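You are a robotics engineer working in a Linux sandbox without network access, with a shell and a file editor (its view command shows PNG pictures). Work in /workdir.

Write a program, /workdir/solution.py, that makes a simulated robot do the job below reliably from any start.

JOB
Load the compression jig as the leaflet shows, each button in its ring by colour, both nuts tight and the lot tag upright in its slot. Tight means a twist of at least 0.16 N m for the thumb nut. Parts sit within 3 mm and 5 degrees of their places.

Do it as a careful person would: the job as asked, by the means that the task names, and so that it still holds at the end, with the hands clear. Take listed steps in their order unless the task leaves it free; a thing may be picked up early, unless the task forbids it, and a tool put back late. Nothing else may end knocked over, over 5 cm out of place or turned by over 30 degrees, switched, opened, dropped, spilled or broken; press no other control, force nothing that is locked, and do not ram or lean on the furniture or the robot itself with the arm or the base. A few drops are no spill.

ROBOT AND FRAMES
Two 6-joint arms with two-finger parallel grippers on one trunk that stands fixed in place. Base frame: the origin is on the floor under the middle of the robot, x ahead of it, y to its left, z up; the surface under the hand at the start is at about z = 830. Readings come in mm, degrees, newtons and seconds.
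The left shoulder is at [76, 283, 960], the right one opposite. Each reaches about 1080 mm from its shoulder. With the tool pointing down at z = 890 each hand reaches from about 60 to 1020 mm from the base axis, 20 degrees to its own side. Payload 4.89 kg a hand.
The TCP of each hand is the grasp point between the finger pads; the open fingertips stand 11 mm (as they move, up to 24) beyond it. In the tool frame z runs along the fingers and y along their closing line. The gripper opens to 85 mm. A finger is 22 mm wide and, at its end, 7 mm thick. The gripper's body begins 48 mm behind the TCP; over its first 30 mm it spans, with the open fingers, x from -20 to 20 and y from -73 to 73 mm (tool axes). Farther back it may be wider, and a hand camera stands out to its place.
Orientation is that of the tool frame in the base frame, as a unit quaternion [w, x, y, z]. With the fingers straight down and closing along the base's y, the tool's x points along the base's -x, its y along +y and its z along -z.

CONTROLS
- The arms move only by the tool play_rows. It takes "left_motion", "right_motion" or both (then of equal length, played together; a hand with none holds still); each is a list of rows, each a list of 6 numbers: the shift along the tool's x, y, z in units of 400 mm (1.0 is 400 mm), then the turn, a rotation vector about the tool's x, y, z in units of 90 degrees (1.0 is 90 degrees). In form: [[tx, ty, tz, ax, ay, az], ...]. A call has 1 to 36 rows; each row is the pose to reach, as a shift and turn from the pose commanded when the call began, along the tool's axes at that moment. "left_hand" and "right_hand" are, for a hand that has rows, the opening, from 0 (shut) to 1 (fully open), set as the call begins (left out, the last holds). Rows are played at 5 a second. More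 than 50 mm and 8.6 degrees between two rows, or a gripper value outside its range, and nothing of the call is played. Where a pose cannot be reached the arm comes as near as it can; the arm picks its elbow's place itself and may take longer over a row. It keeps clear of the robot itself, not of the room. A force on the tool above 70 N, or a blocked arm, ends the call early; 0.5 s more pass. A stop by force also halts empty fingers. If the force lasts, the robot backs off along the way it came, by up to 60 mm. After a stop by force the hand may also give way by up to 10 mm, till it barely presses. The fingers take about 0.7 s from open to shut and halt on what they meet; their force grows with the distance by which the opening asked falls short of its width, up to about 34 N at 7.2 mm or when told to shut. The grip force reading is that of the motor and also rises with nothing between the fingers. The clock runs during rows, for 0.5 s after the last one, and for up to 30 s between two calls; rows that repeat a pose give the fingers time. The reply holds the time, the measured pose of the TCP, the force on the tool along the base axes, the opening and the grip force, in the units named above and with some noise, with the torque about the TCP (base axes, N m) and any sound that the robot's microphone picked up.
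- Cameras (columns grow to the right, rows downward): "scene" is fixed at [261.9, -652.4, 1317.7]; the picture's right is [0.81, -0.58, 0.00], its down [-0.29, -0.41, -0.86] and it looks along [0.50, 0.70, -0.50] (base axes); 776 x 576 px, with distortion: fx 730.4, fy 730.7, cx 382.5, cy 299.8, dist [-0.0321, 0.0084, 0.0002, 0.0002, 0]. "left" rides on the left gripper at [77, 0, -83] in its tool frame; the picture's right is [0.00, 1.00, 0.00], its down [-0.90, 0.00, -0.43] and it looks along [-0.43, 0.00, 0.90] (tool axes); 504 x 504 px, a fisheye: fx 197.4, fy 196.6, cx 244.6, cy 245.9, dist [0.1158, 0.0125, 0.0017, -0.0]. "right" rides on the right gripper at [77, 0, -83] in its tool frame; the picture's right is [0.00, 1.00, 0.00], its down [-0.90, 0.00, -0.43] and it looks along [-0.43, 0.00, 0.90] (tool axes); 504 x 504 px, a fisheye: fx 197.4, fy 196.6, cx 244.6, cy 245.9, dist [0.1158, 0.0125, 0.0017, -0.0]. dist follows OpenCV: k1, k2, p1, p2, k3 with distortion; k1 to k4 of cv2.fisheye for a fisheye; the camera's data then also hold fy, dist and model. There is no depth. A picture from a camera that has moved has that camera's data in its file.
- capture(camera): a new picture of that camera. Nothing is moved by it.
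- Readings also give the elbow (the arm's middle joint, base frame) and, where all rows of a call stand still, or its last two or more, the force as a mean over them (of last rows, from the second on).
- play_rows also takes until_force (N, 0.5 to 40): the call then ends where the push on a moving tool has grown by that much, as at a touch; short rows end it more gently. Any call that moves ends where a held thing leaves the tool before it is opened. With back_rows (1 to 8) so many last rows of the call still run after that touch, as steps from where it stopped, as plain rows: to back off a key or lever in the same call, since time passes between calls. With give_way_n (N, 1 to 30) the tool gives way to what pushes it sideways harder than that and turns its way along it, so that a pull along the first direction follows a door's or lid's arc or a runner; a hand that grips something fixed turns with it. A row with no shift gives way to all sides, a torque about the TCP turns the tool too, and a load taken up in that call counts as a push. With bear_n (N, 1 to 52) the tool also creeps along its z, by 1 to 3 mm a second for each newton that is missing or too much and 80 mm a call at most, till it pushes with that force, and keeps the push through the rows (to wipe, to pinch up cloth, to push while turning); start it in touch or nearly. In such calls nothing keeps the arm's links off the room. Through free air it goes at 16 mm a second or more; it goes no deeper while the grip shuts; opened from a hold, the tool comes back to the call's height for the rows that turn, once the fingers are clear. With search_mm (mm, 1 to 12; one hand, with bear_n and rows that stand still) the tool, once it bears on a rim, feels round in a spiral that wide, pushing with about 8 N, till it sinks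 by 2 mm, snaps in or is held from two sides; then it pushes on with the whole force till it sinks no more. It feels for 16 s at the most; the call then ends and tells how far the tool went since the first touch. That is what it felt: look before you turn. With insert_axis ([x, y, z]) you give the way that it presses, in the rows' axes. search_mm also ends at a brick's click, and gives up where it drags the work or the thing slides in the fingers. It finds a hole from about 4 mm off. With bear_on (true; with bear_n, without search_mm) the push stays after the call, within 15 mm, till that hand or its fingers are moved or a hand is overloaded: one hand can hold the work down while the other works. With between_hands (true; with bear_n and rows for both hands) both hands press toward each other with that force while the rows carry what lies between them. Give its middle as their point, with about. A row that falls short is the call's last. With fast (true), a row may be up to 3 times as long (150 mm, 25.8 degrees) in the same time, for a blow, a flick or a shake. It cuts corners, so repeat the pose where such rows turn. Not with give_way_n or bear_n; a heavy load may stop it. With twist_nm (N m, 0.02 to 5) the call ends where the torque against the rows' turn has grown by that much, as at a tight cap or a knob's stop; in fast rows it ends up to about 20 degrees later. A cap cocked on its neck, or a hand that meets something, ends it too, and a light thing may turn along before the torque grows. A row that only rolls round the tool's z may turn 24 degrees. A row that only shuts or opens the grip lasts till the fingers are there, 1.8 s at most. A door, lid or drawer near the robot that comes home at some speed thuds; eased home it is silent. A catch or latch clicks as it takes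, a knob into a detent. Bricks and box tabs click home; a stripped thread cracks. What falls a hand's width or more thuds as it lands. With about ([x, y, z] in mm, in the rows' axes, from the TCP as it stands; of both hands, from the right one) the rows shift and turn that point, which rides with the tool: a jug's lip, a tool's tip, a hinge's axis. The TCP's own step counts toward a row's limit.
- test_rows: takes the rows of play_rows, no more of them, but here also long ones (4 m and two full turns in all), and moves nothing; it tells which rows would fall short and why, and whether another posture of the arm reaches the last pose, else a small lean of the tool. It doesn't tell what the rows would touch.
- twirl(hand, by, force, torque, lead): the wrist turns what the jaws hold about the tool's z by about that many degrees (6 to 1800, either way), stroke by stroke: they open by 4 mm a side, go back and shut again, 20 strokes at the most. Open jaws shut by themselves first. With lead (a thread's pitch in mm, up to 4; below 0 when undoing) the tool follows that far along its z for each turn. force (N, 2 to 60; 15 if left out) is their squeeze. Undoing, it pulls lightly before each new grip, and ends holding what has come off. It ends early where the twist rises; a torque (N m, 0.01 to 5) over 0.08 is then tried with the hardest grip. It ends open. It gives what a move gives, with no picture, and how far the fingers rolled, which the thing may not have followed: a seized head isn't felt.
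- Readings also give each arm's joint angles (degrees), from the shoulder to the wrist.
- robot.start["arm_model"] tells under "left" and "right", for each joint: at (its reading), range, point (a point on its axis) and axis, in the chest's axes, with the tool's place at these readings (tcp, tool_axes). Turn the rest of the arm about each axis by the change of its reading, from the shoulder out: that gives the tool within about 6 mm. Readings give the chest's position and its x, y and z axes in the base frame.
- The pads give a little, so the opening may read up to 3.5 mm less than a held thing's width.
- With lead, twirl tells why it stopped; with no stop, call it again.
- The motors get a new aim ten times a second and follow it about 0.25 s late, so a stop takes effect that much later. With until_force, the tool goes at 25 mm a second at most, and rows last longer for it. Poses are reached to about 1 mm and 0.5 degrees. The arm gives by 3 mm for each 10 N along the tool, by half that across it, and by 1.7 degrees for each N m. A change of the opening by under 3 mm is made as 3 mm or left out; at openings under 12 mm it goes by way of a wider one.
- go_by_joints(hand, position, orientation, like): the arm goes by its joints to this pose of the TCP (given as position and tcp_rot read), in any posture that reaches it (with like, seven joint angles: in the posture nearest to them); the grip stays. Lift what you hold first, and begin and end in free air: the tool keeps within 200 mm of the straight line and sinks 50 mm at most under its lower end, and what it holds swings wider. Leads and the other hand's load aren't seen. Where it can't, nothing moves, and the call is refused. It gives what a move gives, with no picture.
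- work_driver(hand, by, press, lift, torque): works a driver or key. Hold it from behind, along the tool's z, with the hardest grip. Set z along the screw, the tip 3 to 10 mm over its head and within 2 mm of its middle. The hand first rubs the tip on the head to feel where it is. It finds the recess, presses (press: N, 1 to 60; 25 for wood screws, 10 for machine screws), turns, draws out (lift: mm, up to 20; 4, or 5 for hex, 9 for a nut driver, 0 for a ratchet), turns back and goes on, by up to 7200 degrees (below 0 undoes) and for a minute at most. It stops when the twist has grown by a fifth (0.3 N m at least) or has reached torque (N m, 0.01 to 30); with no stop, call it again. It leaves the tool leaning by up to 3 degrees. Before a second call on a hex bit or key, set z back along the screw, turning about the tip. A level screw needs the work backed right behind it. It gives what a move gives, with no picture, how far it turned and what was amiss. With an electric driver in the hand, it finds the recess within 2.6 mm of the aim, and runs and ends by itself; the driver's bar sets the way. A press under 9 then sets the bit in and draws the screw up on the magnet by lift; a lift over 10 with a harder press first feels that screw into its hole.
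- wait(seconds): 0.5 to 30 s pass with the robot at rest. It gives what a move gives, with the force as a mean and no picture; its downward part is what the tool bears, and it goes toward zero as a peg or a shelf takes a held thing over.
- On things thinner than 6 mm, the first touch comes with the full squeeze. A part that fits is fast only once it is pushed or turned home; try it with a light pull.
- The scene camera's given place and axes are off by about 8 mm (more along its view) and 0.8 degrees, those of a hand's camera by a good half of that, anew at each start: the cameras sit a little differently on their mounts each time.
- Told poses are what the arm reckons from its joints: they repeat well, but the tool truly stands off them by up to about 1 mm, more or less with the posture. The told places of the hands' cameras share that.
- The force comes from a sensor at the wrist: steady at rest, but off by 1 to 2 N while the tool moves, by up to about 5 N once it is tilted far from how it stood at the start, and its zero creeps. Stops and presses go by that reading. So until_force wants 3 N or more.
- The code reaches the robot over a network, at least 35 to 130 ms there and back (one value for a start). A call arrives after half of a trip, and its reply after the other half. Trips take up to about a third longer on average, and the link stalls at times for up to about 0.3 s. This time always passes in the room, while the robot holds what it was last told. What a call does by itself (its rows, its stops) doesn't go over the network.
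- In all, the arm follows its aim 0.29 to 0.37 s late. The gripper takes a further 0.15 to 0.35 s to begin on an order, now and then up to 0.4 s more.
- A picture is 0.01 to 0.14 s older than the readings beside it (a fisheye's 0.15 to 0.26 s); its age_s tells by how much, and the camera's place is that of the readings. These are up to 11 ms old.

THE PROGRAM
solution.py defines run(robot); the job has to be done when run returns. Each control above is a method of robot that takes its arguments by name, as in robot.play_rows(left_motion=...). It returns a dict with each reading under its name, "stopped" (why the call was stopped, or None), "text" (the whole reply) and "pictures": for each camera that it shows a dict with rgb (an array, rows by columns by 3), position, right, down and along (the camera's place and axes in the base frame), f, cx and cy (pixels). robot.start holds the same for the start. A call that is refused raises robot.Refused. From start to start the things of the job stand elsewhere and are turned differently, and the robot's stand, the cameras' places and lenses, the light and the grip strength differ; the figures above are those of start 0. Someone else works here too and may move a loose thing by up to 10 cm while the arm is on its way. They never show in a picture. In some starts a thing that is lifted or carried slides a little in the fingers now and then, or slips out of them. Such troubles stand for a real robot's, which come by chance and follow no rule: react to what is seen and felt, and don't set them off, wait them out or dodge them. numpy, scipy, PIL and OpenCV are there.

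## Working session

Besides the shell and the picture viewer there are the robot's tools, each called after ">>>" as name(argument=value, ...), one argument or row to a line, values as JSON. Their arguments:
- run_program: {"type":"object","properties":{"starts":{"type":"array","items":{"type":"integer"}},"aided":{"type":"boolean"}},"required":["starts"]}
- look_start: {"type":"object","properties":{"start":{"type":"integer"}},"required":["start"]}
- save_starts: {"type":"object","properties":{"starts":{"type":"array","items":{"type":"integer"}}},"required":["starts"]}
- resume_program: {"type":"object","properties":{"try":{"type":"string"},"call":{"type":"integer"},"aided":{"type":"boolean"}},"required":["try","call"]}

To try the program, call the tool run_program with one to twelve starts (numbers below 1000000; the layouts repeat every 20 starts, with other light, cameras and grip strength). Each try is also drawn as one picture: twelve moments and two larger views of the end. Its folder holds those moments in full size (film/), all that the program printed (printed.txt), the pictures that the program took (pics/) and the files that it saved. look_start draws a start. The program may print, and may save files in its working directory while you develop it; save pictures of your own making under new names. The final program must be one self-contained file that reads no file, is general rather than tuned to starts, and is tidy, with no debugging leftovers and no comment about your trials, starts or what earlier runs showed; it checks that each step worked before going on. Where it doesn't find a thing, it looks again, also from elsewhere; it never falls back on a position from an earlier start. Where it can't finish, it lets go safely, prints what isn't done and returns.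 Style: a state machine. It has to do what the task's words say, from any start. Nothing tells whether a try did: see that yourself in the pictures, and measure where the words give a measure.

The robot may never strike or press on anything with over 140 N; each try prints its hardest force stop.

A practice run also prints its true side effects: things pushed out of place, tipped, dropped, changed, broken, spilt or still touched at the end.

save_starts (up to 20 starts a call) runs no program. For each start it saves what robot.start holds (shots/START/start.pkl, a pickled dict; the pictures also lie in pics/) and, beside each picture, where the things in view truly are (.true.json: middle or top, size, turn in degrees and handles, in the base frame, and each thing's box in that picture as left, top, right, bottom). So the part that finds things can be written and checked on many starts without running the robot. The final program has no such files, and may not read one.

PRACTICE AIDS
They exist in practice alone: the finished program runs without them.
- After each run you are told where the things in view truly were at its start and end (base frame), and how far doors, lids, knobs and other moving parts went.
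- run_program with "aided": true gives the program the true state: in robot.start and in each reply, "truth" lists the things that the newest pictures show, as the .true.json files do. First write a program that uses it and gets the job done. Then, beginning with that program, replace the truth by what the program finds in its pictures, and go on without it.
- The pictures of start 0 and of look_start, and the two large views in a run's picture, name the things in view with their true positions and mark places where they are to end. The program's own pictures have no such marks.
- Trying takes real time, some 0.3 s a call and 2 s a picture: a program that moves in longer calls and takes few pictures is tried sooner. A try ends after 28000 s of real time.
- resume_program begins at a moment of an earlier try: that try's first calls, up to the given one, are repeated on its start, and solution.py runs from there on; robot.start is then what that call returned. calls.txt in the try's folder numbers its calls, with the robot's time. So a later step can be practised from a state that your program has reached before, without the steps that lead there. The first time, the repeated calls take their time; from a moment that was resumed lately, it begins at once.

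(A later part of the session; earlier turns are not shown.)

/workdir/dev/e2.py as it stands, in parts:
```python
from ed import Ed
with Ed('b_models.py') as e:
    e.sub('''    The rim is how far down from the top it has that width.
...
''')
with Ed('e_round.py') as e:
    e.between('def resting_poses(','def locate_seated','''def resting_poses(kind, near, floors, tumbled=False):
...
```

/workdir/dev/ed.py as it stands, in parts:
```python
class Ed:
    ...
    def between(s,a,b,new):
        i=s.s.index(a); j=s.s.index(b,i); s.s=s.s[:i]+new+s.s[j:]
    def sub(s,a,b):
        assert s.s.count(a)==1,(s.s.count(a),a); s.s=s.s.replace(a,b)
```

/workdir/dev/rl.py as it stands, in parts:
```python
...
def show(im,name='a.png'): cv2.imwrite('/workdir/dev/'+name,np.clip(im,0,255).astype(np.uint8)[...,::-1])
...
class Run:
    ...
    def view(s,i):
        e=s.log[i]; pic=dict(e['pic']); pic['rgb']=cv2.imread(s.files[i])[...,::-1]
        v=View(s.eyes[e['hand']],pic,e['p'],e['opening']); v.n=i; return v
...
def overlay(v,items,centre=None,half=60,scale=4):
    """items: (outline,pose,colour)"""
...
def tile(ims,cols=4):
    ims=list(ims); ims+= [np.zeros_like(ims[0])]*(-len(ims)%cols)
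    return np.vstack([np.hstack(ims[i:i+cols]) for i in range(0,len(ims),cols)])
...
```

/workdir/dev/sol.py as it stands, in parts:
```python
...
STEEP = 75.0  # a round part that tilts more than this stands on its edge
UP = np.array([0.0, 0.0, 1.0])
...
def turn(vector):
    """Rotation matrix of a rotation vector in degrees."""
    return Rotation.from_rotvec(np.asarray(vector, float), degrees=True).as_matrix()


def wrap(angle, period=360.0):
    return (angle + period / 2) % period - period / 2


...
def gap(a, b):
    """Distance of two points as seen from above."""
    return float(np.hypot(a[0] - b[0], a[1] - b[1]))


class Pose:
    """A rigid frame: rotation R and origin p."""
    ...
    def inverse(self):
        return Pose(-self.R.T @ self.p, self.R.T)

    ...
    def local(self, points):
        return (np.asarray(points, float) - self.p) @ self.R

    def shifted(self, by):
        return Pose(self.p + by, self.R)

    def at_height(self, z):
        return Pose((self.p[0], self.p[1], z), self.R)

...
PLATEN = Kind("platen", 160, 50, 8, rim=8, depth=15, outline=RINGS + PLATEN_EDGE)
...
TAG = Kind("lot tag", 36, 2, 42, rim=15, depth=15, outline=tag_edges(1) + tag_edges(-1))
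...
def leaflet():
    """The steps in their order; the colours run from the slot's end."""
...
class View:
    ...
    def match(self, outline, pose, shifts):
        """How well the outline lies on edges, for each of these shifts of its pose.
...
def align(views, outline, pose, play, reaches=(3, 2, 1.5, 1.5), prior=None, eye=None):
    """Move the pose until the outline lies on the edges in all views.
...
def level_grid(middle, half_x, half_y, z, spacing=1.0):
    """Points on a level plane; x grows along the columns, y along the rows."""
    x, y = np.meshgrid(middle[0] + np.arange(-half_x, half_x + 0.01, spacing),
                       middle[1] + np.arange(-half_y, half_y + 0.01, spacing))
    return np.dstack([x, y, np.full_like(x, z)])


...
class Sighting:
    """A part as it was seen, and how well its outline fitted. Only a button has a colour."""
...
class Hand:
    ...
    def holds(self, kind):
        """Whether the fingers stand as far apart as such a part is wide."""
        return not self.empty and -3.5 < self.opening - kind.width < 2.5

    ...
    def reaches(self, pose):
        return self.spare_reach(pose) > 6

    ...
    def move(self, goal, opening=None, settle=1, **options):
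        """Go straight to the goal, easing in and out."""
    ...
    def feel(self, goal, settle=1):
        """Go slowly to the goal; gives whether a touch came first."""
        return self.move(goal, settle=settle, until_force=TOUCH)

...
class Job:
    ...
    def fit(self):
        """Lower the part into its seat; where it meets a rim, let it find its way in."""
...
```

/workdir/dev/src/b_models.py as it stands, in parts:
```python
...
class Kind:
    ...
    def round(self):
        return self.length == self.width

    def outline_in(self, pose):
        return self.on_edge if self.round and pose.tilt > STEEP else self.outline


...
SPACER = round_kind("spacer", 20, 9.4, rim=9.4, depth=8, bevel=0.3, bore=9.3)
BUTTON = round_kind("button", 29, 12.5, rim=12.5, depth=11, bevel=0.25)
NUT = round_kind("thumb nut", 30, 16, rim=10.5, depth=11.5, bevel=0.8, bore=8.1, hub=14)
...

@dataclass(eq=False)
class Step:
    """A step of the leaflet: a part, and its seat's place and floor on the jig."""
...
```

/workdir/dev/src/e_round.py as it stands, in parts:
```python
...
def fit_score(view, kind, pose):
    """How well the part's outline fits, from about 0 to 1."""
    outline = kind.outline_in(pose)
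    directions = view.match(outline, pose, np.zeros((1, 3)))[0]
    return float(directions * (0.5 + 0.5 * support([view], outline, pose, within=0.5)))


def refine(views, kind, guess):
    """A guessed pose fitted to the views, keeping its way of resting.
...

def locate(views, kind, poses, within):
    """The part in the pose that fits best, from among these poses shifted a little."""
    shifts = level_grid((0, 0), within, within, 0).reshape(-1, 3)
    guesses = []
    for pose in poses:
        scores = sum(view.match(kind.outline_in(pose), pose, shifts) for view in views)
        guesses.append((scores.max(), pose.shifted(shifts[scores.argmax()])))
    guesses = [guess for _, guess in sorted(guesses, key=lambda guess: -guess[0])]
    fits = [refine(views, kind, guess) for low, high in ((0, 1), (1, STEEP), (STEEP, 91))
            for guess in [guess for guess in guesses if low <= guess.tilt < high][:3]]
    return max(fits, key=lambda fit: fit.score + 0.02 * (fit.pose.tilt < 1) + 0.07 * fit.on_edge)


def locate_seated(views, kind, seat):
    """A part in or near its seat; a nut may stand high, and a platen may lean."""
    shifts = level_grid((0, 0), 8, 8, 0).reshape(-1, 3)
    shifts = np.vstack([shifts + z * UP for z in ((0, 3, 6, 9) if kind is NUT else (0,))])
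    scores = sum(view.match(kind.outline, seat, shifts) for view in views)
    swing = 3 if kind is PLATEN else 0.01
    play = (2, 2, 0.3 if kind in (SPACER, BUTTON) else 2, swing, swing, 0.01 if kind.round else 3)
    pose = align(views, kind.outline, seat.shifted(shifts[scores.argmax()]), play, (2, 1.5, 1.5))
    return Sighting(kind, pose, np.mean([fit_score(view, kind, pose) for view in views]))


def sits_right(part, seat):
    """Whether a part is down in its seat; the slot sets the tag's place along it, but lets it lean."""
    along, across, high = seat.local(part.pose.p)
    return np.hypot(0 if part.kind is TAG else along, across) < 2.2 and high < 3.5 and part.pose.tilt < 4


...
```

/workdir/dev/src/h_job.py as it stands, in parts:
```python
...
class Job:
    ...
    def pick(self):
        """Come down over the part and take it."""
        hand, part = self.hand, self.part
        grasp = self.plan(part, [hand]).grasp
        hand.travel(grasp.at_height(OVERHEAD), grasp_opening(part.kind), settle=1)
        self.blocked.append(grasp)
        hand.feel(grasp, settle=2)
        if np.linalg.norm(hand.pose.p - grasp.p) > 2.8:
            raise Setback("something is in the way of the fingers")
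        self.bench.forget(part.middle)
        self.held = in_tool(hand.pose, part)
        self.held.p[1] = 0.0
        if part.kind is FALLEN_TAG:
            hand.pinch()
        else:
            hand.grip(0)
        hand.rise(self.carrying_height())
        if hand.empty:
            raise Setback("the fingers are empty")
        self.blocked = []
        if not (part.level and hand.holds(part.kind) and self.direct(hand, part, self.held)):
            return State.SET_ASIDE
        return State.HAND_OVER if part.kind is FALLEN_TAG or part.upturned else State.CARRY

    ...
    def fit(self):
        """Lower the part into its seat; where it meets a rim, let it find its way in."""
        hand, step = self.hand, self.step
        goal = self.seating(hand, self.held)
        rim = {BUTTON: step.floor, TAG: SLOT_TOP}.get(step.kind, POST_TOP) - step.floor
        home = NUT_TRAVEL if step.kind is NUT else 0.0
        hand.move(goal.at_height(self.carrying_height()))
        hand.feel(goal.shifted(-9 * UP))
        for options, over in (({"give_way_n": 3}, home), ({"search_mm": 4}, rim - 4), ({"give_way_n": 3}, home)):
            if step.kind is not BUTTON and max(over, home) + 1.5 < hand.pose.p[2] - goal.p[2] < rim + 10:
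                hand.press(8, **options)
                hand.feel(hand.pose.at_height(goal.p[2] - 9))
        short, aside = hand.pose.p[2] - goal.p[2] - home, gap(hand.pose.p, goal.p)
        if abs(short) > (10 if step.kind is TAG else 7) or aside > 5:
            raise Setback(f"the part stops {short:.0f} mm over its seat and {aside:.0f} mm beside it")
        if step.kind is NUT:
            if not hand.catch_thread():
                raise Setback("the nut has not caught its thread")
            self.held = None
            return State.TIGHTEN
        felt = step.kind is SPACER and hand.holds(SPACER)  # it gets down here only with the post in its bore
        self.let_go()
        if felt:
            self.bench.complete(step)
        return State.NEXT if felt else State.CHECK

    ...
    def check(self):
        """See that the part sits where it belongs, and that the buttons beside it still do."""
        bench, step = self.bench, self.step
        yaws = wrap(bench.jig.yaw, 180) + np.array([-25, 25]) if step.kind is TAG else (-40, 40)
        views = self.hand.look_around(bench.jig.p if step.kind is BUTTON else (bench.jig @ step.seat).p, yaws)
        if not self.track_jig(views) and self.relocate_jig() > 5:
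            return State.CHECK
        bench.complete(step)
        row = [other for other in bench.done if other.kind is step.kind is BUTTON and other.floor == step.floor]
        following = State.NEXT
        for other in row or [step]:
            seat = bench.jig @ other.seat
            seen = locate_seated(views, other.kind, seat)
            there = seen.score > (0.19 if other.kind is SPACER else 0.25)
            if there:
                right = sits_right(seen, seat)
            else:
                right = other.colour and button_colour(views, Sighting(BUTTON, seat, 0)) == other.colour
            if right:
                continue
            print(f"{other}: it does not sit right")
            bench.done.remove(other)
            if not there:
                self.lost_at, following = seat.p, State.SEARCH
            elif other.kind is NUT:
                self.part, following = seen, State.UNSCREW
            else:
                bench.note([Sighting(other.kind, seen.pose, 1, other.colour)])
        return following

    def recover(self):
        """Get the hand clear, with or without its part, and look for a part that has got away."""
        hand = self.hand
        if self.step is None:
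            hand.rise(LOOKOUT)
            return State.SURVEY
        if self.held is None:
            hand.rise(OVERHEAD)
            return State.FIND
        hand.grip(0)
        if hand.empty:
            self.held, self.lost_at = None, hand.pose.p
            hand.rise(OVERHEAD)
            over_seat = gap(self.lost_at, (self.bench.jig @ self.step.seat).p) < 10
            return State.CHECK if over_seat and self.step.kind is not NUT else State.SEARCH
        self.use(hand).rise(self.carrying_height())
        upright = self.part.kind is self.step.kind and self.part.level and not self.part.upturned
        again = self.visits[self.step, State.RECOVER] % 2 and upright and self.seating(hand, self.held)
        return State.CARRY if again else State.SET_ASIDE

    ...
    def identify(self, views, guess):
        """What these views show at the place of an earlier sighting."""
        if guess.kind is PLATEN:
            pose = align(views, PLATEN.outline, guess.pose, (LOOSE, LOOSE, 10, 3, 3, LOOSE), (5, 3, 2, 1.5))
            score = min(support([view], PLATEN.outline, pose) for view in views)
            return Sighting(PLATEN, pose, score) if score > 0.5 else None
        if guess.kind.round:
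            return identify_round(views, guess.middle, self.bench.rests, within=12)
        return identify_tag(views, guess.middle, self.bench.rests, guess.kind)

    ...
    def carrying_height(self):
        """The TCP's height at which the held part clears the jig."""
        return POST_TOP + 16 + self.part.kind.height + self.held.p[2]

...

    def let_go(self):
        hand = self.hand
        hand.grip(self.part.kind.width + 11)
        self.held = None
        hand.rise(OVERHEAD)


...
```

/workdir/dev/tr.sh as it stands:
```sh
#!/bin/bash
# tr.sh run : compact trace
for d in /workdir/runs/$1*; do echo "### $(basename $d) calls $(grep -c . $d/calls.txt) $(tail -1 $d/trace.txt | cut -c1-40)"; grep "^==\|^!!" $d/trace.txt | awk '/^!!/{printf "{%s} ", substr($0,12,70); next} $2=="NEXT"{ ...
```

>>> run_program(
  starts=[58,59,45,73,56,60],
  aided=true,
)

```text
start 58: the program ran to its end; ended at 1232 s after 394 calls; force stops 0; side effects: none; picture: runs/042_start58/film.png
truly, at the start (base frame, mm): compression jig middle [670.0, -4.0, 865.0], turned 116.0 degrees; steel spacer middle [564.0, 392.0, 843.0], turned 82.0 degrees; steel spacer middle [772.0, 340.0, 835.0], turned 8.0 degrees; test button middle [681.0, 294.0, 844.0], turned -85.0 degrees; test button middle [625.0, 303.0, 844.0], turned 172.0 degrees; test button middle [619.0, 354.0, 844.0], turned -85.0 degrees; platen middle [604.0, -230.0, 850.0], turned -90.0 degrees; steel spacer middle [599.0, 240.0, 843.0], turned 109.0 degrees; steel spacer middle [520.0, 76.0, 835.0], turned 115.0 degrees; test button middle [605.0, 183.0, 844.0], turned 31.0 degrees; test button middle [731.0, 200.0, 841.0], turned 32.0 degrees; test button middle [760.0, 253.0, 836.0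], turned -175.0 degrees; platen middle [692.0, -230.0, 850.0], turned -90.0 degrees; lot tag middle [700.0, -355.0, 859.0], turned 0.0 degrees; thumb nut middle [480.0, -424.0, 838.0], turned -41.0 degrees; thumb nut middle [625.0, -451.0, 838.0], turned -124.0 degrees
truly, at the end (base frame, mm): compression jig middle [670.0, -4.0, 865.0], turned 116.0 degrees; steel spacer middle [641.0, 55.0, 873.0], turned 18.0 degrees; platen middle [670.0, -4.0, 885.0], turned -64.0 degrees; steel spacer middle [641.0, 55.0, 853.0], turned 44.0 degrees; steel spacer middle [699.0, -64.0, 873.0], turned 11.0 degrees; test button middle [686.0, -36.0, 875.0], turned -13.0 degrees; test button middle [670.0, -4.0, 875.0], turned 5.0 degrees; test button middle [654.0, 28.0, 875.0], turned 120.0 degrees; platen middle [670.0, -4.0, 864.0], turned -64.0 degrees; lot tag middle [738.0, -39.0, 869.0], turned -64.0 degrees; thumb nut middle [641.0, 55.0, 898.0], turned -16.0 degrees; thumb nut middle [699.0, -63.0, 898.0], turned -146.0 degrees; parts board middle [617.0, 289.0, 834.0], turned -85.0 degrees; parts board middle [640.0, -255.0, 840.0], turned -90.0 degrees

start 59: the program ran to its end; ended at 1130 s after 365 calls; force stops 0; side effects: none; picture: runs/042_start59/film.png
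truly, at the start (base frame, mm): compression jig middle [664.0, 84.0, 865.0], turned 141.0 degrees; steel spacer middle [661.0, 515.0, 835.0], turned -117.0 degrees; steel spacer middle [814.0, 446.0, 835.0], turned -163.0 degrees; test button middle [767.0, 396.0, 836.0], turned -179.0 degrees; test button middle [588.0, 359.0, 844.0], turned 17.0 degrees; test button middle [648.0, 405.0, 844.0], turned -90.0 degrees; platen middle [604.0, -130.0, 850.0], turned -90.0 degrees; steel spacer middle [598.0, 482.0, 835.0], turned -23.0 degrees; steel spacer middle [501.0, 371.0, 835.0], turned -22.0 degrees; test button middle [671.0, 311.0, 844.0], turned 168.0 degrees; test button middle [741.0, 239.0, 842.0], turned 79.0 degrees; test button middle [729.0, 456.0, 842.0], turned 171.0 degrees; platen middle [692.0, -130.0, 850.0], turned -90.0 degrees; lot tag middle [700.0, -255.0, 859.0], turned 0.0 degrees; thumb nut middle [547.0, -183.0, 846.0], turned -90.0 degrees; thumb nut middle [591.0, -330.0, 838.0], turned -120.0 degrees
truly, at the end (base frame, mm): compression jig middle [664.0, 84.0, 865.0], turned 141.0 degrees; steel spacer middle [715.0, 42.0, 873.0], turned -146.0 degrees; test button middle [692.0, 61.0, 854.0], turned 122.0 degrees; test button middle [664.0, 84.0, 854.0], turned -43.0 degrees; test button middle [636.0, 107.0, 854.0], turned -140.0 degrees; platen middle [664.0, 84.0, 864.0], turned -39.0 degrees; steel spacer middle [613.0, 126.0, 853.0], turned -11.0 degrees; steel spacer middle [613.0, 126.0, 873.0], turned -52.0 degrees; test button middle [693.0, 61.0, 875.0], turned 100.0 degrees; test button middle [665.0, 84.0, 875.0], turned -1.0 degrees; test button middle [637.0, 106.0, 875.0], turned 171.0 degrees; platen middle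 [665.0, 84.0, 885.0], turned -39.0 degrees; lot tag middle [740.0, 80.0, 869.0], turned -39.0 degrees; thumb nut middle [613.0, 126.0, 898.0], turned -137.0 degrees; thumb nut middle [715.0, 42.0, 898.0], turned -139.0 degrees; parts board middle [640.0, 340.0, 834.0], turned -90.0 degrees

start 45: the program ran to its end; ended at 1204 s after 389 calls; force stops 0; side effects: none; picture: runs/042_start45/film.png
truly, at the start (base frame, mm): compression jig middle [548.0, 27.0, 865.0], turned -171.0 degrees; steel spacer middle [682.0, 219.0, 835.0], turned 119.0 degrees; steel spacer middle [713.0, 124.0, 835.0], turned 133.0 degrees; test button middle [572.0, 289.0, 844.0], turned -69.0 degrees; test button middle [514.0, 259.0, 844.0], turned -146.0 degrees; test button middle [660.0, 434.0, 836.0], turned -87.0 degrees; platen middle [563.0, -194.0, 850.0], turned -83.0 degrees; steel spacer middle [707.0, 65.0, 835.0], turned 41.0 degrees; steel spacer middle [469.0, 347.0, 843.0], turned 51.0 degrees; test button middle [542.0, 208.0, 844.0], turned -69.0 degrees; test button middle [595.0, 228.0, 844.0], turned -69.0 degrees; test button middle [518.0, 375.0, 844.0], turned -145.0 degrees; platen middle [650.0, -182.0, 850.0], turned -83.0 degrees; lot tag middle [674.0, -305.0, 859.0], turned 7.0 degrees; thumb nut middle [376.0, -158.0, 838.0], turned -52.0 degrees; thumb nut middle [673.0, -405.0, 838.0], turned 89.0 degrees
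truly, at the end (base frame, mm): compression jig middle [548.0, 27.0, 865.0], turned -171.0 degrees; steel spacer middle [482.0, 17.0, 853.0], turned 142.0 degrees; test button middle [583.0, 33.0, 854.0], turned -90.0 degrees; test button middle [548.0, 27.0, 854.0], turned -127.0 degrees; test button middle [512.0, 22.0, 854.0], turned -117.0 degrees; platen middle [549.0, 27.0, 885.0], turned 9.0 degrees; steel spacer middle [614.0, 37.0, 873.0], turned 52.0 degrees; steel spacer middle [483.0, 17.0, 873.0], turned -6.0 degrees; test button middle [585.0, 32.0, 875.0], turned -81.0 degrees; test button middle [548.0, 28.0, 875.0], turned -101.0 degrees; test button middle [513.0, 21.0, 875.0], turned -166.0 degrees; platen middle [548.0, 27.0, 864.0], turned 9.0 degrees; lot tag middle [602.0, 82.0, 875.0], turned 9.0 degrees; thumb nut middle [613.0, 37.0, 898.0], turned -119.0 degrees; thumb nut middle [483.0, 17.0, 898.0], turned 2.0 degrees; parts board middle [512.0, 266.0, 834.0], turned -69.0 degrees
spacer at +66 mm, 20 mm over the base: the fingers are empty

start 73: the program ran to its end; ended at 1207 s after 391 calls; force stops 0; side effects: none; picture: runs/042_start73/film.png
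truly, at the start (base frame, mm): compression jig middle [662.0, -82.0, 865.0], turned -163.0 degrees; steel spacer middle [507.0, 271.0, 843.0], turned 66.0 degrees; steel spacer middle [511.0, -5.0, 835.0], turned -116.0 degrees; test button middle [619.0, 143.0, 844.0], turned 120.0 degrees; test button middle [525.0, 163.0, 844.0], turned -19.0 degrees; test button middle [602.0, 290.0, 844.0], turned -103.0 degrees; platen middle [604.0, -280.0, 850.0], turned -90.0 degrees; steel spacer middle [736.0, 102.0, 835.0], turned 15.0 degrees; steel spacer middle [545.0, 341.0, 843.0], turned 134.0 degrees; test button middle [514.0, -80.0, 836.0], turned -108.0 degrees; test button middle [686.0, 36.0, 836.0], turned -89.0 degrees; test button middle [664.0, 264.0, 844.0], turned 75.0 degrees; platen middle [692.0, -280.0, 850.0], turned -90.0 degrees; lot tag middle [700.0, -405.0, 859.0], turned 0.0 degrees; thumb nut middle [577.0, -492.0, 838.0], turned -60.0 degrees; thumb nut middle [657.0, -454.0, 838.0], turned 58.0 degrees
truly, at the end (base frame, mm): compression jig middle [662.0, -82.0, 865.0], turned -163.0 degrees; steel spacer middle [599.0, -101.0, 873.0], turned 111.0 degrees; platen middle [662.0, -81.0, 885.0], turned -163.0 degrees; steel spacer middle [599.0, -101.0, 853.0], turned 41.0 degrees; steel spacer middle [726.0, -63.0, 873.0], turned 160.0 degrees; test button middle [696.0, -71.0, 875.0], turned -142.0 degrees; test button middle [662.0, -84.0, 875.0], turned -102.0 degrees; test button middle [627.0, -92.0, 875.0], turned 102.0 degrees; platen middle [662.0, -82.0, 864.0], turned -164.0 degrees; lot tag middle [707.0, -21.0, 875.0], turned 17.0 degrees; thumb nut middle [599.0, -101.0, 898.0], turned -100.0 degrees; thumb nut middle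 [725.0, -63.0, 898.0], turned 148.0 degrees; parts board middle [579.0, 229.0, 834.0], turned -103.0 degrees; parts board middle [640.0, -305.0, 840.0], turned -90.0 degrees
blue button at +36 mm, 0 mm over the base: the fingers are empty

start 56: the program ran to its end; ended at 1214 s after 376 calls; force stops 0; side effects: none; picture: runs/042_start56/film.png
truly, at the start (base frame, mm): compression jig middle [680.0, 100.0, 865.0], turned -90.0 degrees; steel spacer middle [658.0, 224.0, 839.0], turned 38.0 degrees; steel spacer middle [684.0, 512.0, 835.0], turned -94.0 degrees; test button middle [760.0, 326.0, 844.0], turned -146.0 degrees; test button middle [663.0, 353.0, 844.0], turned 109.0 degrees; test button middle [618.0, 457.0, 841.0], turned 103.0 degrees; platen middle [664.0, -116.0, 850.0], turned -89.0 degrees; steel spacer middle [543.0, 442.0, 835.0], turned -95.0 degrees; steel spacer middle [818.0, 527.0, 835.0], turned -32.0 degrees; test button middle [697.0, 294.0, 844.0], turned 105.0 degrees; test button middle [754.0, 275.0, 844.0], turned -90.0 degrees; test button middle [776.0, 418.0, 844.0], turned 5.0 degrees; platen middle [752.0, -115.0, 850.0], turned -89.0 degrees; lot tag middle [762.0, -240.0, 859.0], turned 1.0 degrees; thumb nut middle [685.0, -359.0, 838.0], turned 37.0 degrees; thumb nut middle [753.0, -331.0, 838.0], turned -95.0 degrees
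truly, at the end (base frame, mm): compression jig middle [680.0, 100.0, 865.0], turned -90.0 degrees; steel spacer middle [680.0, 34.0, 873.0], turned 16.0 degrees; platen middle [680.0, 100.0, 864.0], turned 90.0 degrees; steel spacer middle [681.0, 166.0, 853.0], turned 14.0 degrees; steel spacer middle [680.0, 166.0, 873.0], turned 77.0 degrees; test button middle [681.0, 136.0, 875.0], turned -175.0 degrees; test button middle [680.0, 99.0, 875.0], turned -10.0 degrees; test button middle [680.0, 64.0, 875.0], turned 25.0 degrees; platen middle [679.0, 100.0, 885.0], turned 90.0 degrees; lot tag middle [634.0, 162.0, 869.0], turned 90.0 degrees; thumb nut middle [680.0, 166.0, 898.0], turned 17.0 degrees; thumb nut middle [680.0, 34.0, 898.0], turned -114.0 degrees; parts board middle [690.0, 340.0, 834.0], turned -90.0 degrees; parts board middle [700.0, -141.0, 840.0], turned -89.0 degrees

start 60: the program ran to its end; ended at 1132 s after 378 calls; force stops 0; side effects: none; picture: runs/042_start60/film.png
truly, at the start (base frame, mm): compression jig middle [764.0, 113.0, 865.0], turned 171.0 degrees; steel spacer middle [878.0, 507.0, 835.0], turned 15.0 degrees; steel spacer middle [579.0, 216.0, 835.0], turned 25.0 degrees; test button middle [792.0, 414.0, 844.0], turned -121.0 degrees; test button middle [718.0, 396.0, 844.0], turned -78.0 degrees; test button middle [618.0, 437.0, 844.0], turned -105.0 degrees; platen middle [703.0, -87.0, 850.0], turned -92.0 degrees; steel spacer middle [626.0, 126.0, 835.0], turned -8.0 degrees; steel spacer middle [637.0, 181.0, 835.0], turned 152.0 degrees; test button middle [712.0, 276.0, 842.0], turned -163.0 degrees; test button middle [849.0, 331.0, 836.0], turned 19.0 degrees; test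 button middle [760.0, 471.0, 844.0], turned -78.0 degrees; platen middle [791.0, -89.0, 850.0], turned -92.0 degrees; lot tag middle [795.0, -215.0, 859.0], turned -2.0 degrees; thumb nut middle [541.0, -285.0, 838.0], turned -32.0 degrees; thumb nut middle [677.0, -308.0, 838.0], turned -74.0 degrees
truly, at the end (base frame, mm): compression jig middle [764.0, 113.0, 865.0], turned 171.0 degrees; steel spacer middle [699.0, 123.0, 853.0], turned -24.0 degrees; test button middle [728.0, 118.0, 854.0], turned -34.0 degrees; platen middle [765.0, 113.0, 864.0], turned 171.0 degrees; steel spacer middle [699.0, 123.0, 873.0], turned -57.0 degrees; test button middle [765.0, 113.0, 875.0], turned -10.0 degrees; test button middle [729.0, 119.0, 875.0], turned -117.0 degrees; platen middle [764.0, 113.0, 885.0], turned 171.0 degrees; lot tag middle [832.0, 148.0, 869.0], turned -9.0 degrees; thumb nut middle [829.0, 102.0, 898.0], turned -75.0 degrees; thumb nut middle [699.0, 124.0, 898.0], turned -74.0 degrees; parts board middle [711.0, 394.0, 834.0], turned -78.0 degrees
```

```bash
cd /workdir; dev/tr.sh 042; for s in 45 73; do echo "#### $s"; awk '/== FIND \[lot tag/{f=1} f{print}' runs/042_start$s/trace.txt | cut -c1-170 | grep -v "NEXT"; done; grep -h -A7 SHAKE runs/042_start58/trace.txt | grep "SHAKE\|jig" | cut -c1-100
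```

```text
### 042_start45 calls 389 END cpu 125
Sur | Fin Pic Car Fit | Fin Pic Car Fit | ok | ok | ok | ok | Fin Pic Car Fit | Fin Pic {the fingers are empty} Rec Sea | Fin Pic Car Fit | ok | ok Che | ok | ok | ok | ok | ok | Fin 
### 042_start56 calls 376 END cpu 62
Sur | Fin Pic Car Fit | Fin Pic Car Fit | ok | ok | Fin Pic Set ok | ok | Fin Pic Car Fit | Fin Pic Set Fin Pic Car Fit | ok | ok | ok | ok | ok | ok | ok | Fin 
### 042_start58 calls 394 END cpu 114
Sur | Fin Pic Car Fit | Fin Pic Car Fit | ok | ok | ok | ok | Fin Pic Car Fit | Fin Pic Car Fit | ok | Fin Pic Set ok Che | ok | ok | ok | ok | ok | Fin 
### 042_start59 calls 365 END cpu 69
Sur | Fin Pic Car Fit | Fin Pic Car Fit | ok | ok | ok | ok | Fin Pic Car Fit | Fin Pic Car Fit | ok | Fin Pic Set ok | Fin Pic Set ok | ok | ok | ok | ok | Fin 
### 042_start60 calls 378 END cpu 83
Sur | Fin Pic Car Fit | Fin Pic Car Fit | ok | Fin ok | ok | ok | Fin Pic Car Fit | Fin Pic Car Fit | Fin Pic Set ok | ok | ok | ok | ok | ok | ok | Fin 
### 042_start73 calls 391 END cpu 81
Sur | Fin Pic Car Fit | Fin Pic Car Fit | ok | ok | Fin Pic {the fingers are empty} Rec Sea | ok | ok | Fin Pic Car Fit | Fin Pic Set Fin Pic Car Fit | ok | ok | ok | ok | ok | ok | ok | Fin 
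#### 45
== FIND [lot tag at -62 mm, 0 mm over the base] view 105 cpu 116
   361 play_ r [ 675.  -304.5  967.1] w 85.3 F [ 0.4  1.1 -0.4]   
   363 play_ r [ 674.3 -304.5  966.6] w 85.3 F [1.1 0.9 0.2]   
    identify_tag -> lot tag  [ 674.3 -305.4  872.3] tilt 0 yaw 7.2 s 0.68
== PICK [lot tag at -62 mm, 0 mm over the base] view 107 cpu 116
   365 play_ r [ 674.4 -305.6  965.7] w 15.8 F [ 0.4  0.2 -0.5]   
   366 play_ r [ 674.2 -305.6  888.4] w 15.8 F [ 1.1  0.3 -0.1] {'until_force': 4.0}  
   367 play_ r [ 674.2 -305.6  888.4] w 2.5 F [ 0.6  0.8 -0.2]   
   368 play_ r [ 674.2 -305.7  968.3] w 2.5 F [ 0.8  0.9 -0.9]   
  held [-0.1  0.   8.6] tilt 0.4
SHAKE from [547.8  26.9 848. ] -170.9761825975819
== CARRY [lot tag at -62 mm, 0 mm over the base] view 107 cpu 116
   369 play_ r [631.2 132.7 966.2] w 2.5 F [ 0.1 -0.2 -0.4]   
    jig False 0.21 [581.   72.7] -165.98 truth [([631.0, 132.0, 937.0], 1)]
   371 play_ r [ 581.8  -57.6 1010.3] w 2.5 F [ 0.1  0.8 -0.4]   
   373 play_ r [ 580.4  202.5 1008.8] w 2.5 F [ 0.1  0.5 -0.1]   
    jig False 0.24 [581.   72.7] -165.98 truth []
    jig True 0.89 [548.3  27. ] -171.04 truth []
  held [-0.1  0.   8.6] tilt 0.4
== FIT [lot tag at -62 mm, 0 mm over the base] view 110 cpu 125
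   375 play_ r [602.9  82.5 968.2] w 2.5 F [ 1.   0.5 -0.7]   
   376 play_ r [601.2  81.3 909.7] w 2.5 F [0.6 0.5 0.1] {'until_force': 4.0}  TOUCH
   377 play_ r [602.5  81.7 908. ] w 2.5 F [2.  0.9 8.7] {'bear_n': 8}  
   378 play_ r [602.3  81.6 908.1] w 2.5 F [2.2 1.2 5.5]   
   379 play_ r [602.5  81.9 907.2] w 2.5 F [ 0.9 -0.2 -0.7] {'until_force': 4.0}  TOUCH
   380 play_ r [603.2  82.1 904.1] w 2.5 F [2.4 0.8 8.6] {'bear_n': 8}  
   381 play_ r [603.   82.4 904.1] w 2.5 F [ 2.9 -0.1  5.8]   
   382 play_ r [602.6  81.8 903. ] w 2.5 F [ 0.8  0.9 -0.4] {'until_force': 4.0}  TOUCH
   383 play_ r [602.5  81.8 904. ] w 13.0 F [ 0.6  0.5 -0.9]   
   384 play_ r [602.2  81.6 965.8] w 13.0 F [ 0.7  0.4 -0.5]   
== CHECK [lot tag at -62 mm, 0 mm over the base] view 110 cpu 125
   385 play_ r [602.4  82.  966.1] w 85.0 F [ 0.4  0.4 -0.3]   
   387 play_ r [602.5  82.3 966.2] w 85.0 F [ 0.4  0.1 -0.6]   
    jig True 0.85 [548.6  27. ] -170.97 truth []
    locate_seated -> lot tag  [605.6  82.  882.2] tilt 0 yaw -170.6 s 0.55
== FINISH [lot tag at -62 mm, 0 mm over the base] view 112 cpu 125
   389 play_ r [ 428.8 -399.8 1079.1] w 85.0 F [ 0.1 -0.2 -0.4]   
END cpu 125
#### 73
== FIND [lot tag at -62 mm, 0 mm over the base] view 101 cpu 80
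   367 play_ r [ 701.1 -405.5  965.3] w 84.8 F [ 1.3  1.4 -1. ]   
   369 play_ r [ 699.8 -405.8  966.1] w 84.8 F [ 2.   0.6 -0.7]   
    identify_tag -> lot tag  [ 700.4 -405.3  872.2] tilt 0 yaw 0.4 s 0.69
== PICK [lot tag at -62 mm, 0 mm over the base] view 103 cpu 80
   371 play_ r [ 700.6 -405.1  966.3] w 15.8 F [ 1.4  1.4 -1.4]   
   372 play_ r [ 700.4 -405.7  888. ] w 15.8 F [ 2.4  0.3 -1.5] {'until_force': 4.0}  
   373 play_ r [ 700.4 -405.7  888. ] w 2.3 F [ 2.1  0.8 -1.4]   
   374 play_ r [ 700.6 -405.5  967.1] w 2.3 F [ 1.8 -0.2 -1.8]   
  held [0.1 0.  8.3] tilt 0.3
== CARRY [lot tag at -62 mm, 0 mm over the base] view 103 cpu 80
   375 play_ r [710.  -20.7 967.9] w 2.3 F [ 2.   0.7 -1.1]   
    jig True 0.85 [662.  -82.5] -163.41 truth [([709.0, -20.0, 939.0], 0)]
  held [0.1 0.  8.3] tilt 0.3
== FIT [lot tag at -62 mm, 0 mm over the base] view 104 cpu 80
   377 play_ r [708.6 -20.7 968. ] w 2.3 F [ 1.7  0.5 -1.1]   
   378 play_ r [708.1 -21.1 909.2] w 2.3 F [ 1.8  1.3 -1.1] {'until_force': 4.0}  TOUCH
   379 play_ r [708.8 -20.8 907. ] w 2.3 F [2.8 1.8 7.7] {'bear_n': 8}  
   380 play_ r [708.6 -20.7 906.8] w 2.3 F [3.3 1.1 4.9]   
   381 play_ r [707.8 -20.3 906.3] w 2.3 F [ 2.4  0.5 -1.3] {'until_force': 4.0}  TOUCH
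   382 play_ r [708.6 -20.4 902.7] w 2.3 F [4.4 1.6 7.7] {'bear_n': 8}  
   383 play_ r [708.7 -20.6 902.7] w 2.3 F [3.1 1.9 4.7]   
   384 play_ r [707.6 -20.4 901.7] w 2.3 F [ 1.7  0.9 -1.4] {'until_force': 4.0}  TOUCH
   385 play_ r [707.3 -21.1 901.9] w 12.9 F [ 1.6  1.3 -1. ]   
   386 play_ r [707.8 -20.4 966.5] w 12.9 F [ 1.8  0.3 -0.8]   
== CHECK [lot tag at -62 mm, 0 mm over the base] view 104 cpu 80
   387 play_ r [708.6 -21.1 965.7] w 85.1 F [ 2.6  0.6 -1.3]   
   389 play_ r [708.1 -20.6 966.2] w 85.1 F [ 2.2  1.3 -1.7]   
    jig True 0.88 [662.3 -82.1] -163.47 truth []
    locate_seated -> lot tag  [706.1 -21.8 880.9] tilt 0 yaw -164.1 s 0.52
== FINISH [lot tag at -62 mm, 0 mm over the base] view 106 cpu 81
   391 play_ r [ 429.6 -400.2 1079.2] w 85.1 F [ 2.2  1.2 -1.6]   
END cpu 81
SHAKE from [670.   -3.7 848. ] 115.96388350519811
    jig False 0.05 [688.7  72.1] 130.96 truth [([645.0, 121.0, 923.0], 1)]
SHAKE from [669.8  -3.5 848. ] 115.8727128605949
    jig False 0.36 [682.4 -75.3] 107.87 truth [([654.0, -84.0, 920.0], 1)]
SHAKE from [670.   -3.7 848. ] 115.91239622111381
    jig False 0.34 [603.   -2.9] 125.91 truth []
    jig False 0.26 [603.   -2.9] 125.91 truth []
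SHAKE from [669.7  -4.1 848. ] 116.1055900356634
    jig False 0.25 [593.5 -30.3] 116.11 truth [([622.0, -89.0, 925.0], 0)]
SHAKE from [669.8  -3.9 848. ] 116.20227048963224
    jig False 0.36 [723.3 -22.1] 121.20 truth [([795.0, -50.0, 937.0], 0)]
    jig False 0.26 [723.3 -22.1] 121.20 truth []
    jig True 0.92 [669.3  -4.6] 116.08 truth []
```

```bash
cd /workdir/dev; cat > t8.py <<'E'
from rl import *
ims=[]
for n in ('042_start45','042_start73'):
    R=Run(n)
    seat=R.jig@leaflet()[-1].seat
    for i in range(len(R.log)-3,len(R.log)):
        v=R.view(i)
        print(i,[t for t in R.log[i]['truth'] if t['name'] in('lot tag',)])
        ims.append(overlay(v,[(TAG.outline,seat,(0,255,0))],seat.p-UP*15,45,4))
show(tile(ims,3))
E
python3 t8.py
```

```text
109 [{'name': 'lot tag', 'centre': [580.0, 202.0, 980.0], 'size': [36.0, 2.0, 42.0], 'yaw': 0.0, 'tilt': 0, 'foot_top_z': [959.0, 1001.0]}]
110 [{'name': 'lot tag', 'centre': [602.0, 82.0, 875.0], 'size': [36.0, 2.0, 42.0], 'yaw': 9.0, 'tilt': 24, 'foot_top_z': [848.0, 901.0]}]
111 [{'name': 'lot tag', 'centre': [602.0, 82.0, 875.0], 'size': [36.0, 2.0, 42.0], 'yaw': 9.0, 'tilt': 24, 'foot_top_z': [848.0, 901.0]}]
103 [{'name': 'lot tag', 'centre': [709.0, -20.0, 939.0], 'size': [36.0, 2.0, 42.0], 'yaw': 16.0, 'tilt': 0, 'foot_top_z': [918.0, 960.0]}]
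104 [{'name': 'lot tag', 'centre': [707.0, -21.0, 875.0], 'size': [36.0, 2.0, 42.0], 'yaw': 17.0, 'tilt': 26, 'foot_top_z': [848.0, 902.0]}]
105 [{'name': 'lot tag', 'centre': [707.0, -21.0, 875.0], 'size': [36.0, 2.0, 42.0], 'yaw': 17.0, 'tilt': 26, 'foot_top_z': [848.0, 902.0]}]
```

View /workdir/dev/a.png

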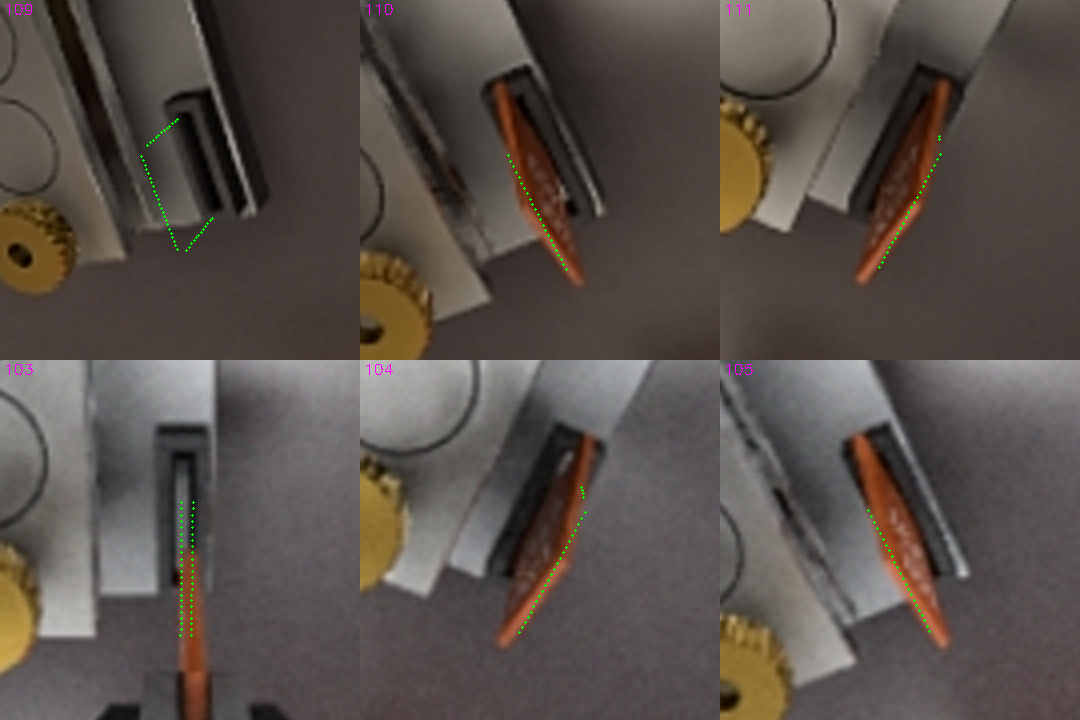

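```bash
cd /workdir/dev; python3 - <<'E'
from ed import Ed
with Ed('e_round.py') as e:
    e.between('def locate(views','def sits_right','''def best_guesses(views, kind, poses, shifts):
    """Each of the poses, shifted to where it fits best; the best of them first."""
    guesses = []
    for pose in poses:
        scores = sum(view.match(kind.outline_in(pose), pose, shifts) for view in views)
        guesses.append((scores.max(), pose.shifted(shifts[scores.argmax()])))
    return [guess for _, guess in sorted(guesses, key=lambda guess: -guess[0])]


def locate(views, kind, poses, within):
    """The part in the pose that fits best, from among these poses shifted a little."""
    guesses = best_guesses(views, kind, poses, level_grid((0, 0), within, within, 0).reshape(-1, 3))
    fits = [refine(views, kind, guess) for low, high in ((0, 1), (1, STEEP), (STEEP, 91))
            for guess in [guess for guess in guesses if low <= guess.tilt < high][:3]]
    return max(fits, key=lambda fit: fit.score + 0.02 * (fit.pose.tilt < 1) + 0.07 * fit.on_edge)


def locate_seated(views, kind, seat):
    """A part in or near its seat; a nut may stand high, a platen may lean and the tag may be cocked."""
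    shifts = level_grid((0, 0), 8, 8, 0).reshape(-1, 3)
    shifts = np.vstack([shifts + z * UP for z in ((0, 3, 6, 9) if kind is NUT else (0,))])
    poses = [seat @ cocked(angle) for angle in range(-30, 31, 5)] if kind is TAG else [seat]
    guess = best_guesses(views, kind, poses, shifts)[0]
    swing = 0.01 if kind.round else 3
    play = (2, 2, 0.3 if kind in (SPACER, BUTTON) else 2, swing, swing, swing)
    pose = align(views, kind.outline, guess, play, (2, 1.5, 1.5))
    return Sighting(kind, pose, np.mean([fit_score(view, kind, pose) for view in views]))


''')
with Ed('b_models.py') as e:
    e.sub('''@dataclass(eq=False)
class Step:''','''def cocked(angle, slid=0.0):
    """The tag's turn in its own plane, about the bottom corner that this leaves lowest."""
    corner = Pose((np.copysign(TAG.length / 2, angle), 0, -TAG.height - slid))
    return corner @ Pose(R=turn((0, angle, 0))) @ corner.inverse()


@dataclass(eq=False)
class Step:''')
E
./build.sh; cat > t8.py <<'E'
from rl import *
R=Run('040_start49')
seat=R.jig@leaflet()[-1].seat
for a in range(0,40,5):
    V=[R.view(i) for i in range(a,a+5)]
    t=[t for t in R.log[a+4]['truth'] if t['name']=='lot tag'][0]
    s=locate_seated([V[0],V[2],V[4]],TAG,seat)
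    print(t['tilt'],seat.local(t['centre']).round(1),'| ',seat.local(s.pose.p).round(1),'%.2f tilt %.1f'%(s.score,s.pose.tilt),(seat.inverse()@s.pose).R[:,2].round(2),sits_right(s,seat))
for n in ('042_start45','042_start73'):
    R=Run(n); seat=R.jig@leaflet()[-1].seat
    s=locate_seated([R.view(len(R.log)-k) for k in (1,2)],TAG,seat)
    print(seat.local(s.pose.p).round(1),'%.2f tilt %.1f'%(s.score,s.pose.tilt),(seat.inverse()@s.pose).R[:,2].round(2),sits_right(s,seat))
E
python3 t8.py
```

```text
0 [ -0.4   0.6 -21. ] |  [0.4 0.8 1.3] 0.63 tilt 5.2 [ 0.   -0.09  1.  ] False
0 [ -0.4   0.6 -21. ] |  [0.2 0.5 1.1] 0.65 tilt 4.1 [-0.01 -0.07  1.  ] False
0 [  0.6  -0.5 -21. ] |  [ 0.8 -0.2  1. ] 0.64 tilt 4.0 [ 0.01 -0.07  1.  ] False
6 [  0.5  -1.5 -21. ] |  [-0.1 -3.5  1.2] 0.54 tilt 6.8 [0.03 0.11 0.99] False
7 [  0.7   2.5 -21. ] |  [0.9 4.5 0.8] 0.75 tilt 2.3 [-0.   -0.04  1.  ] False
7 [  0.5  -1.5 -21. ] |  [ 0.3 -4.1  0.8] 0.53 tilt 4.7 [0.   0.08 1.  ] False
7 [  0.7   2.5 -21. ] |  [1.3 4.8 0.6] 0.62 tilt 2.6 [0.02 0.04 1.  ] False
0 [  0.6  -0.5 -21. ] |  [ 0.3 -0.4  1.3] 0.66 tilt 1.1 [-0.01  0.01  1.  ] True
[-9.9  0.6  2.5] 0.69 tilt 24.1 [-0.41 -0.03  0.91] False
[-4.7  0.2  4.3] 0.63 tilt 22.1 [-0.37 -0.07  0.93] False
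```

```bash
cd /workdir/dev; python3 - <<'E'
from ed import Ed
with Ed('e_round.py') as e:
    e.sub("range(-30, 31, 5)] if kind is TAG","range(-30, 31, 3)] if kind is TAG")
    e.sub("""    swing = 0.01 if kind.round else 3
    play = (2, 2, 0.3 if kind in (SPACER, BUTTON) else 2, swing, swing, swing)""","""    swing = 3 if kind is PLATEN else 0.01
    play = (2, 2, 0.3 if kind in (SPACER, BUTTON) else 2, swing, swing, 0.01 if kind.round else 3)""")
with Ed('h_job.py') as e:
    e.sub("""        hand.move(goal.at_height(self.carrying_height()))
        hand.feel(goal.shifted(-9 * UP))
""","""        hand.move(goal.at_height(self.carrying_height()))
        if step.kind is TAG:
            self.lead_in(goal)
        hand.feel(goal.shifted(-9 * UP))
""")
    e.sub("""    def let_go(self):""",'''    def lead_in(self, goal):
        """Put one corner of the tag into the slot, bring it to the slot's end, and stand the tag up there."""
        def tool(along, high, angle, slid=0.0):
            offset = Pose((along, 0, high + slid))
            return goal @ self.held @ offset @ cocked(angle, slid) @ self.held.inverse()

        hand = self.hand
        end = min((-1, 1), key=lambda end: tool(0, 0, 10 * end).tilt + 90 * (not hand.reaches(tool(0, 30, 10 * end))))
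        hand.move(tool(-4 * end, 30, 10 * end), settle=0)
        dipped = tool(-4 * end, 8, 10 * end)
        slid = hand.pose.p[2] - dipped.p[2] + 2 if hand.feel(dipped) else 0.0
        path = ((-4, 10), (-1.5, 10), (0.6, 10), (0.6, 10), (0.9, 7), (1.1, 3.5), (1.3, 0.01), (0, 0.01), (0, 0.01))
        hand.play([tool(along * end, 8, angle * end, slid) for along, angle in path])

    def let_go(self):''')
    e.sub("""        yaws = wrap(bench.jig.yaw, 180) + np.array([-25, 25]) if step.kind is TAG else (-40, 40)
""","""        yaws = tag_yaws(bench.jig) if step.kind is TAG else (-40, 40)
""")
    e.sub("""        if guess.kind.round:
            return identify_round""","""        slot = self.bench.jig @ self.steps[-1].seat
        if guess.kind is TAG and gap(guess.middle, slot.p) < 20:
            return locate_seated(views, TAG, slot)
        if guess.kind.round:
            return identify_round""")
    e.sub("""        if not (part.level and hand.holds(part.kind) and""","""        if not ((part.level or part.kind is TAG) and hand.holds(part.kind) and""")
    e.sub("""upright = self.part.kind is self.step.kind and self.part.level and not self.part.upturned""","""upright = self.part.kind is self.step.kind and self.part.level and not self.part.upturned""")
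with Ed('e_round.py') as e:
    e.sub('''def sits_right''','''def tag_yaws(jig):
    """The tool's yaws for two views along the slot and one across it."""
    return wrap(jig.yaw, 180) - 25, wrap(jig.yaw, 180) + 25, wrap(jig.yaw + 90, 180)


def sits_right''')
E
./build.sh; python3 t8.py
```

```text
0 [ -0.4   0.6 -21. ] |  [1.2 0.8 1.3] 0.73 tilt 3.0 [0.05 0.   1.  ] True
0 [ -0.4   0.6 -21. ] |  [0.9 0.5 1.2] 0.72 tilt 3.0 [0.05 0.   1.  ] True
0 [  0.6  -0.5 -21. ] |  [ 1.4 -0.2  0.9] 0.72 tilt 3.0 [0.05 0.   1.  ] True
6 [  0.5  -1.5 -21. ] |  [ 0.8 -3.6  1.2] 0.64 tilt 6.0 [0.1  0.   0.99] False
7 [  0.7   2.5 -21. ] |  [1.1 4.5 0.8] 0.68 tilt 0.0 [0. 0. 1.] False
7 [  0.5  -1.5 -21. ] |  [ 1.1 -4.1  0.7] 0.68 tilt 3.0 [0.05 0.   1.  ] False
7 [  0.7   2.5 -21. ] |  [1.  4.8 0.5] 0.64 tilt 0.0 [0. 0. 1.] False
0 [  0.6  -0.5 -21. ] |  [ 1.8 -0.3  1.3] 0.72 tilt 3.0 [0.05 0.   1.  ] True
[-9.5  0.6  2.6] 0.64 tilt 21.0 [-0.36 -0.    0.93] False
[-3.9  0.2  4.4] 0.66 tilt 18.0 [-0.31  0.    0.95] False
```

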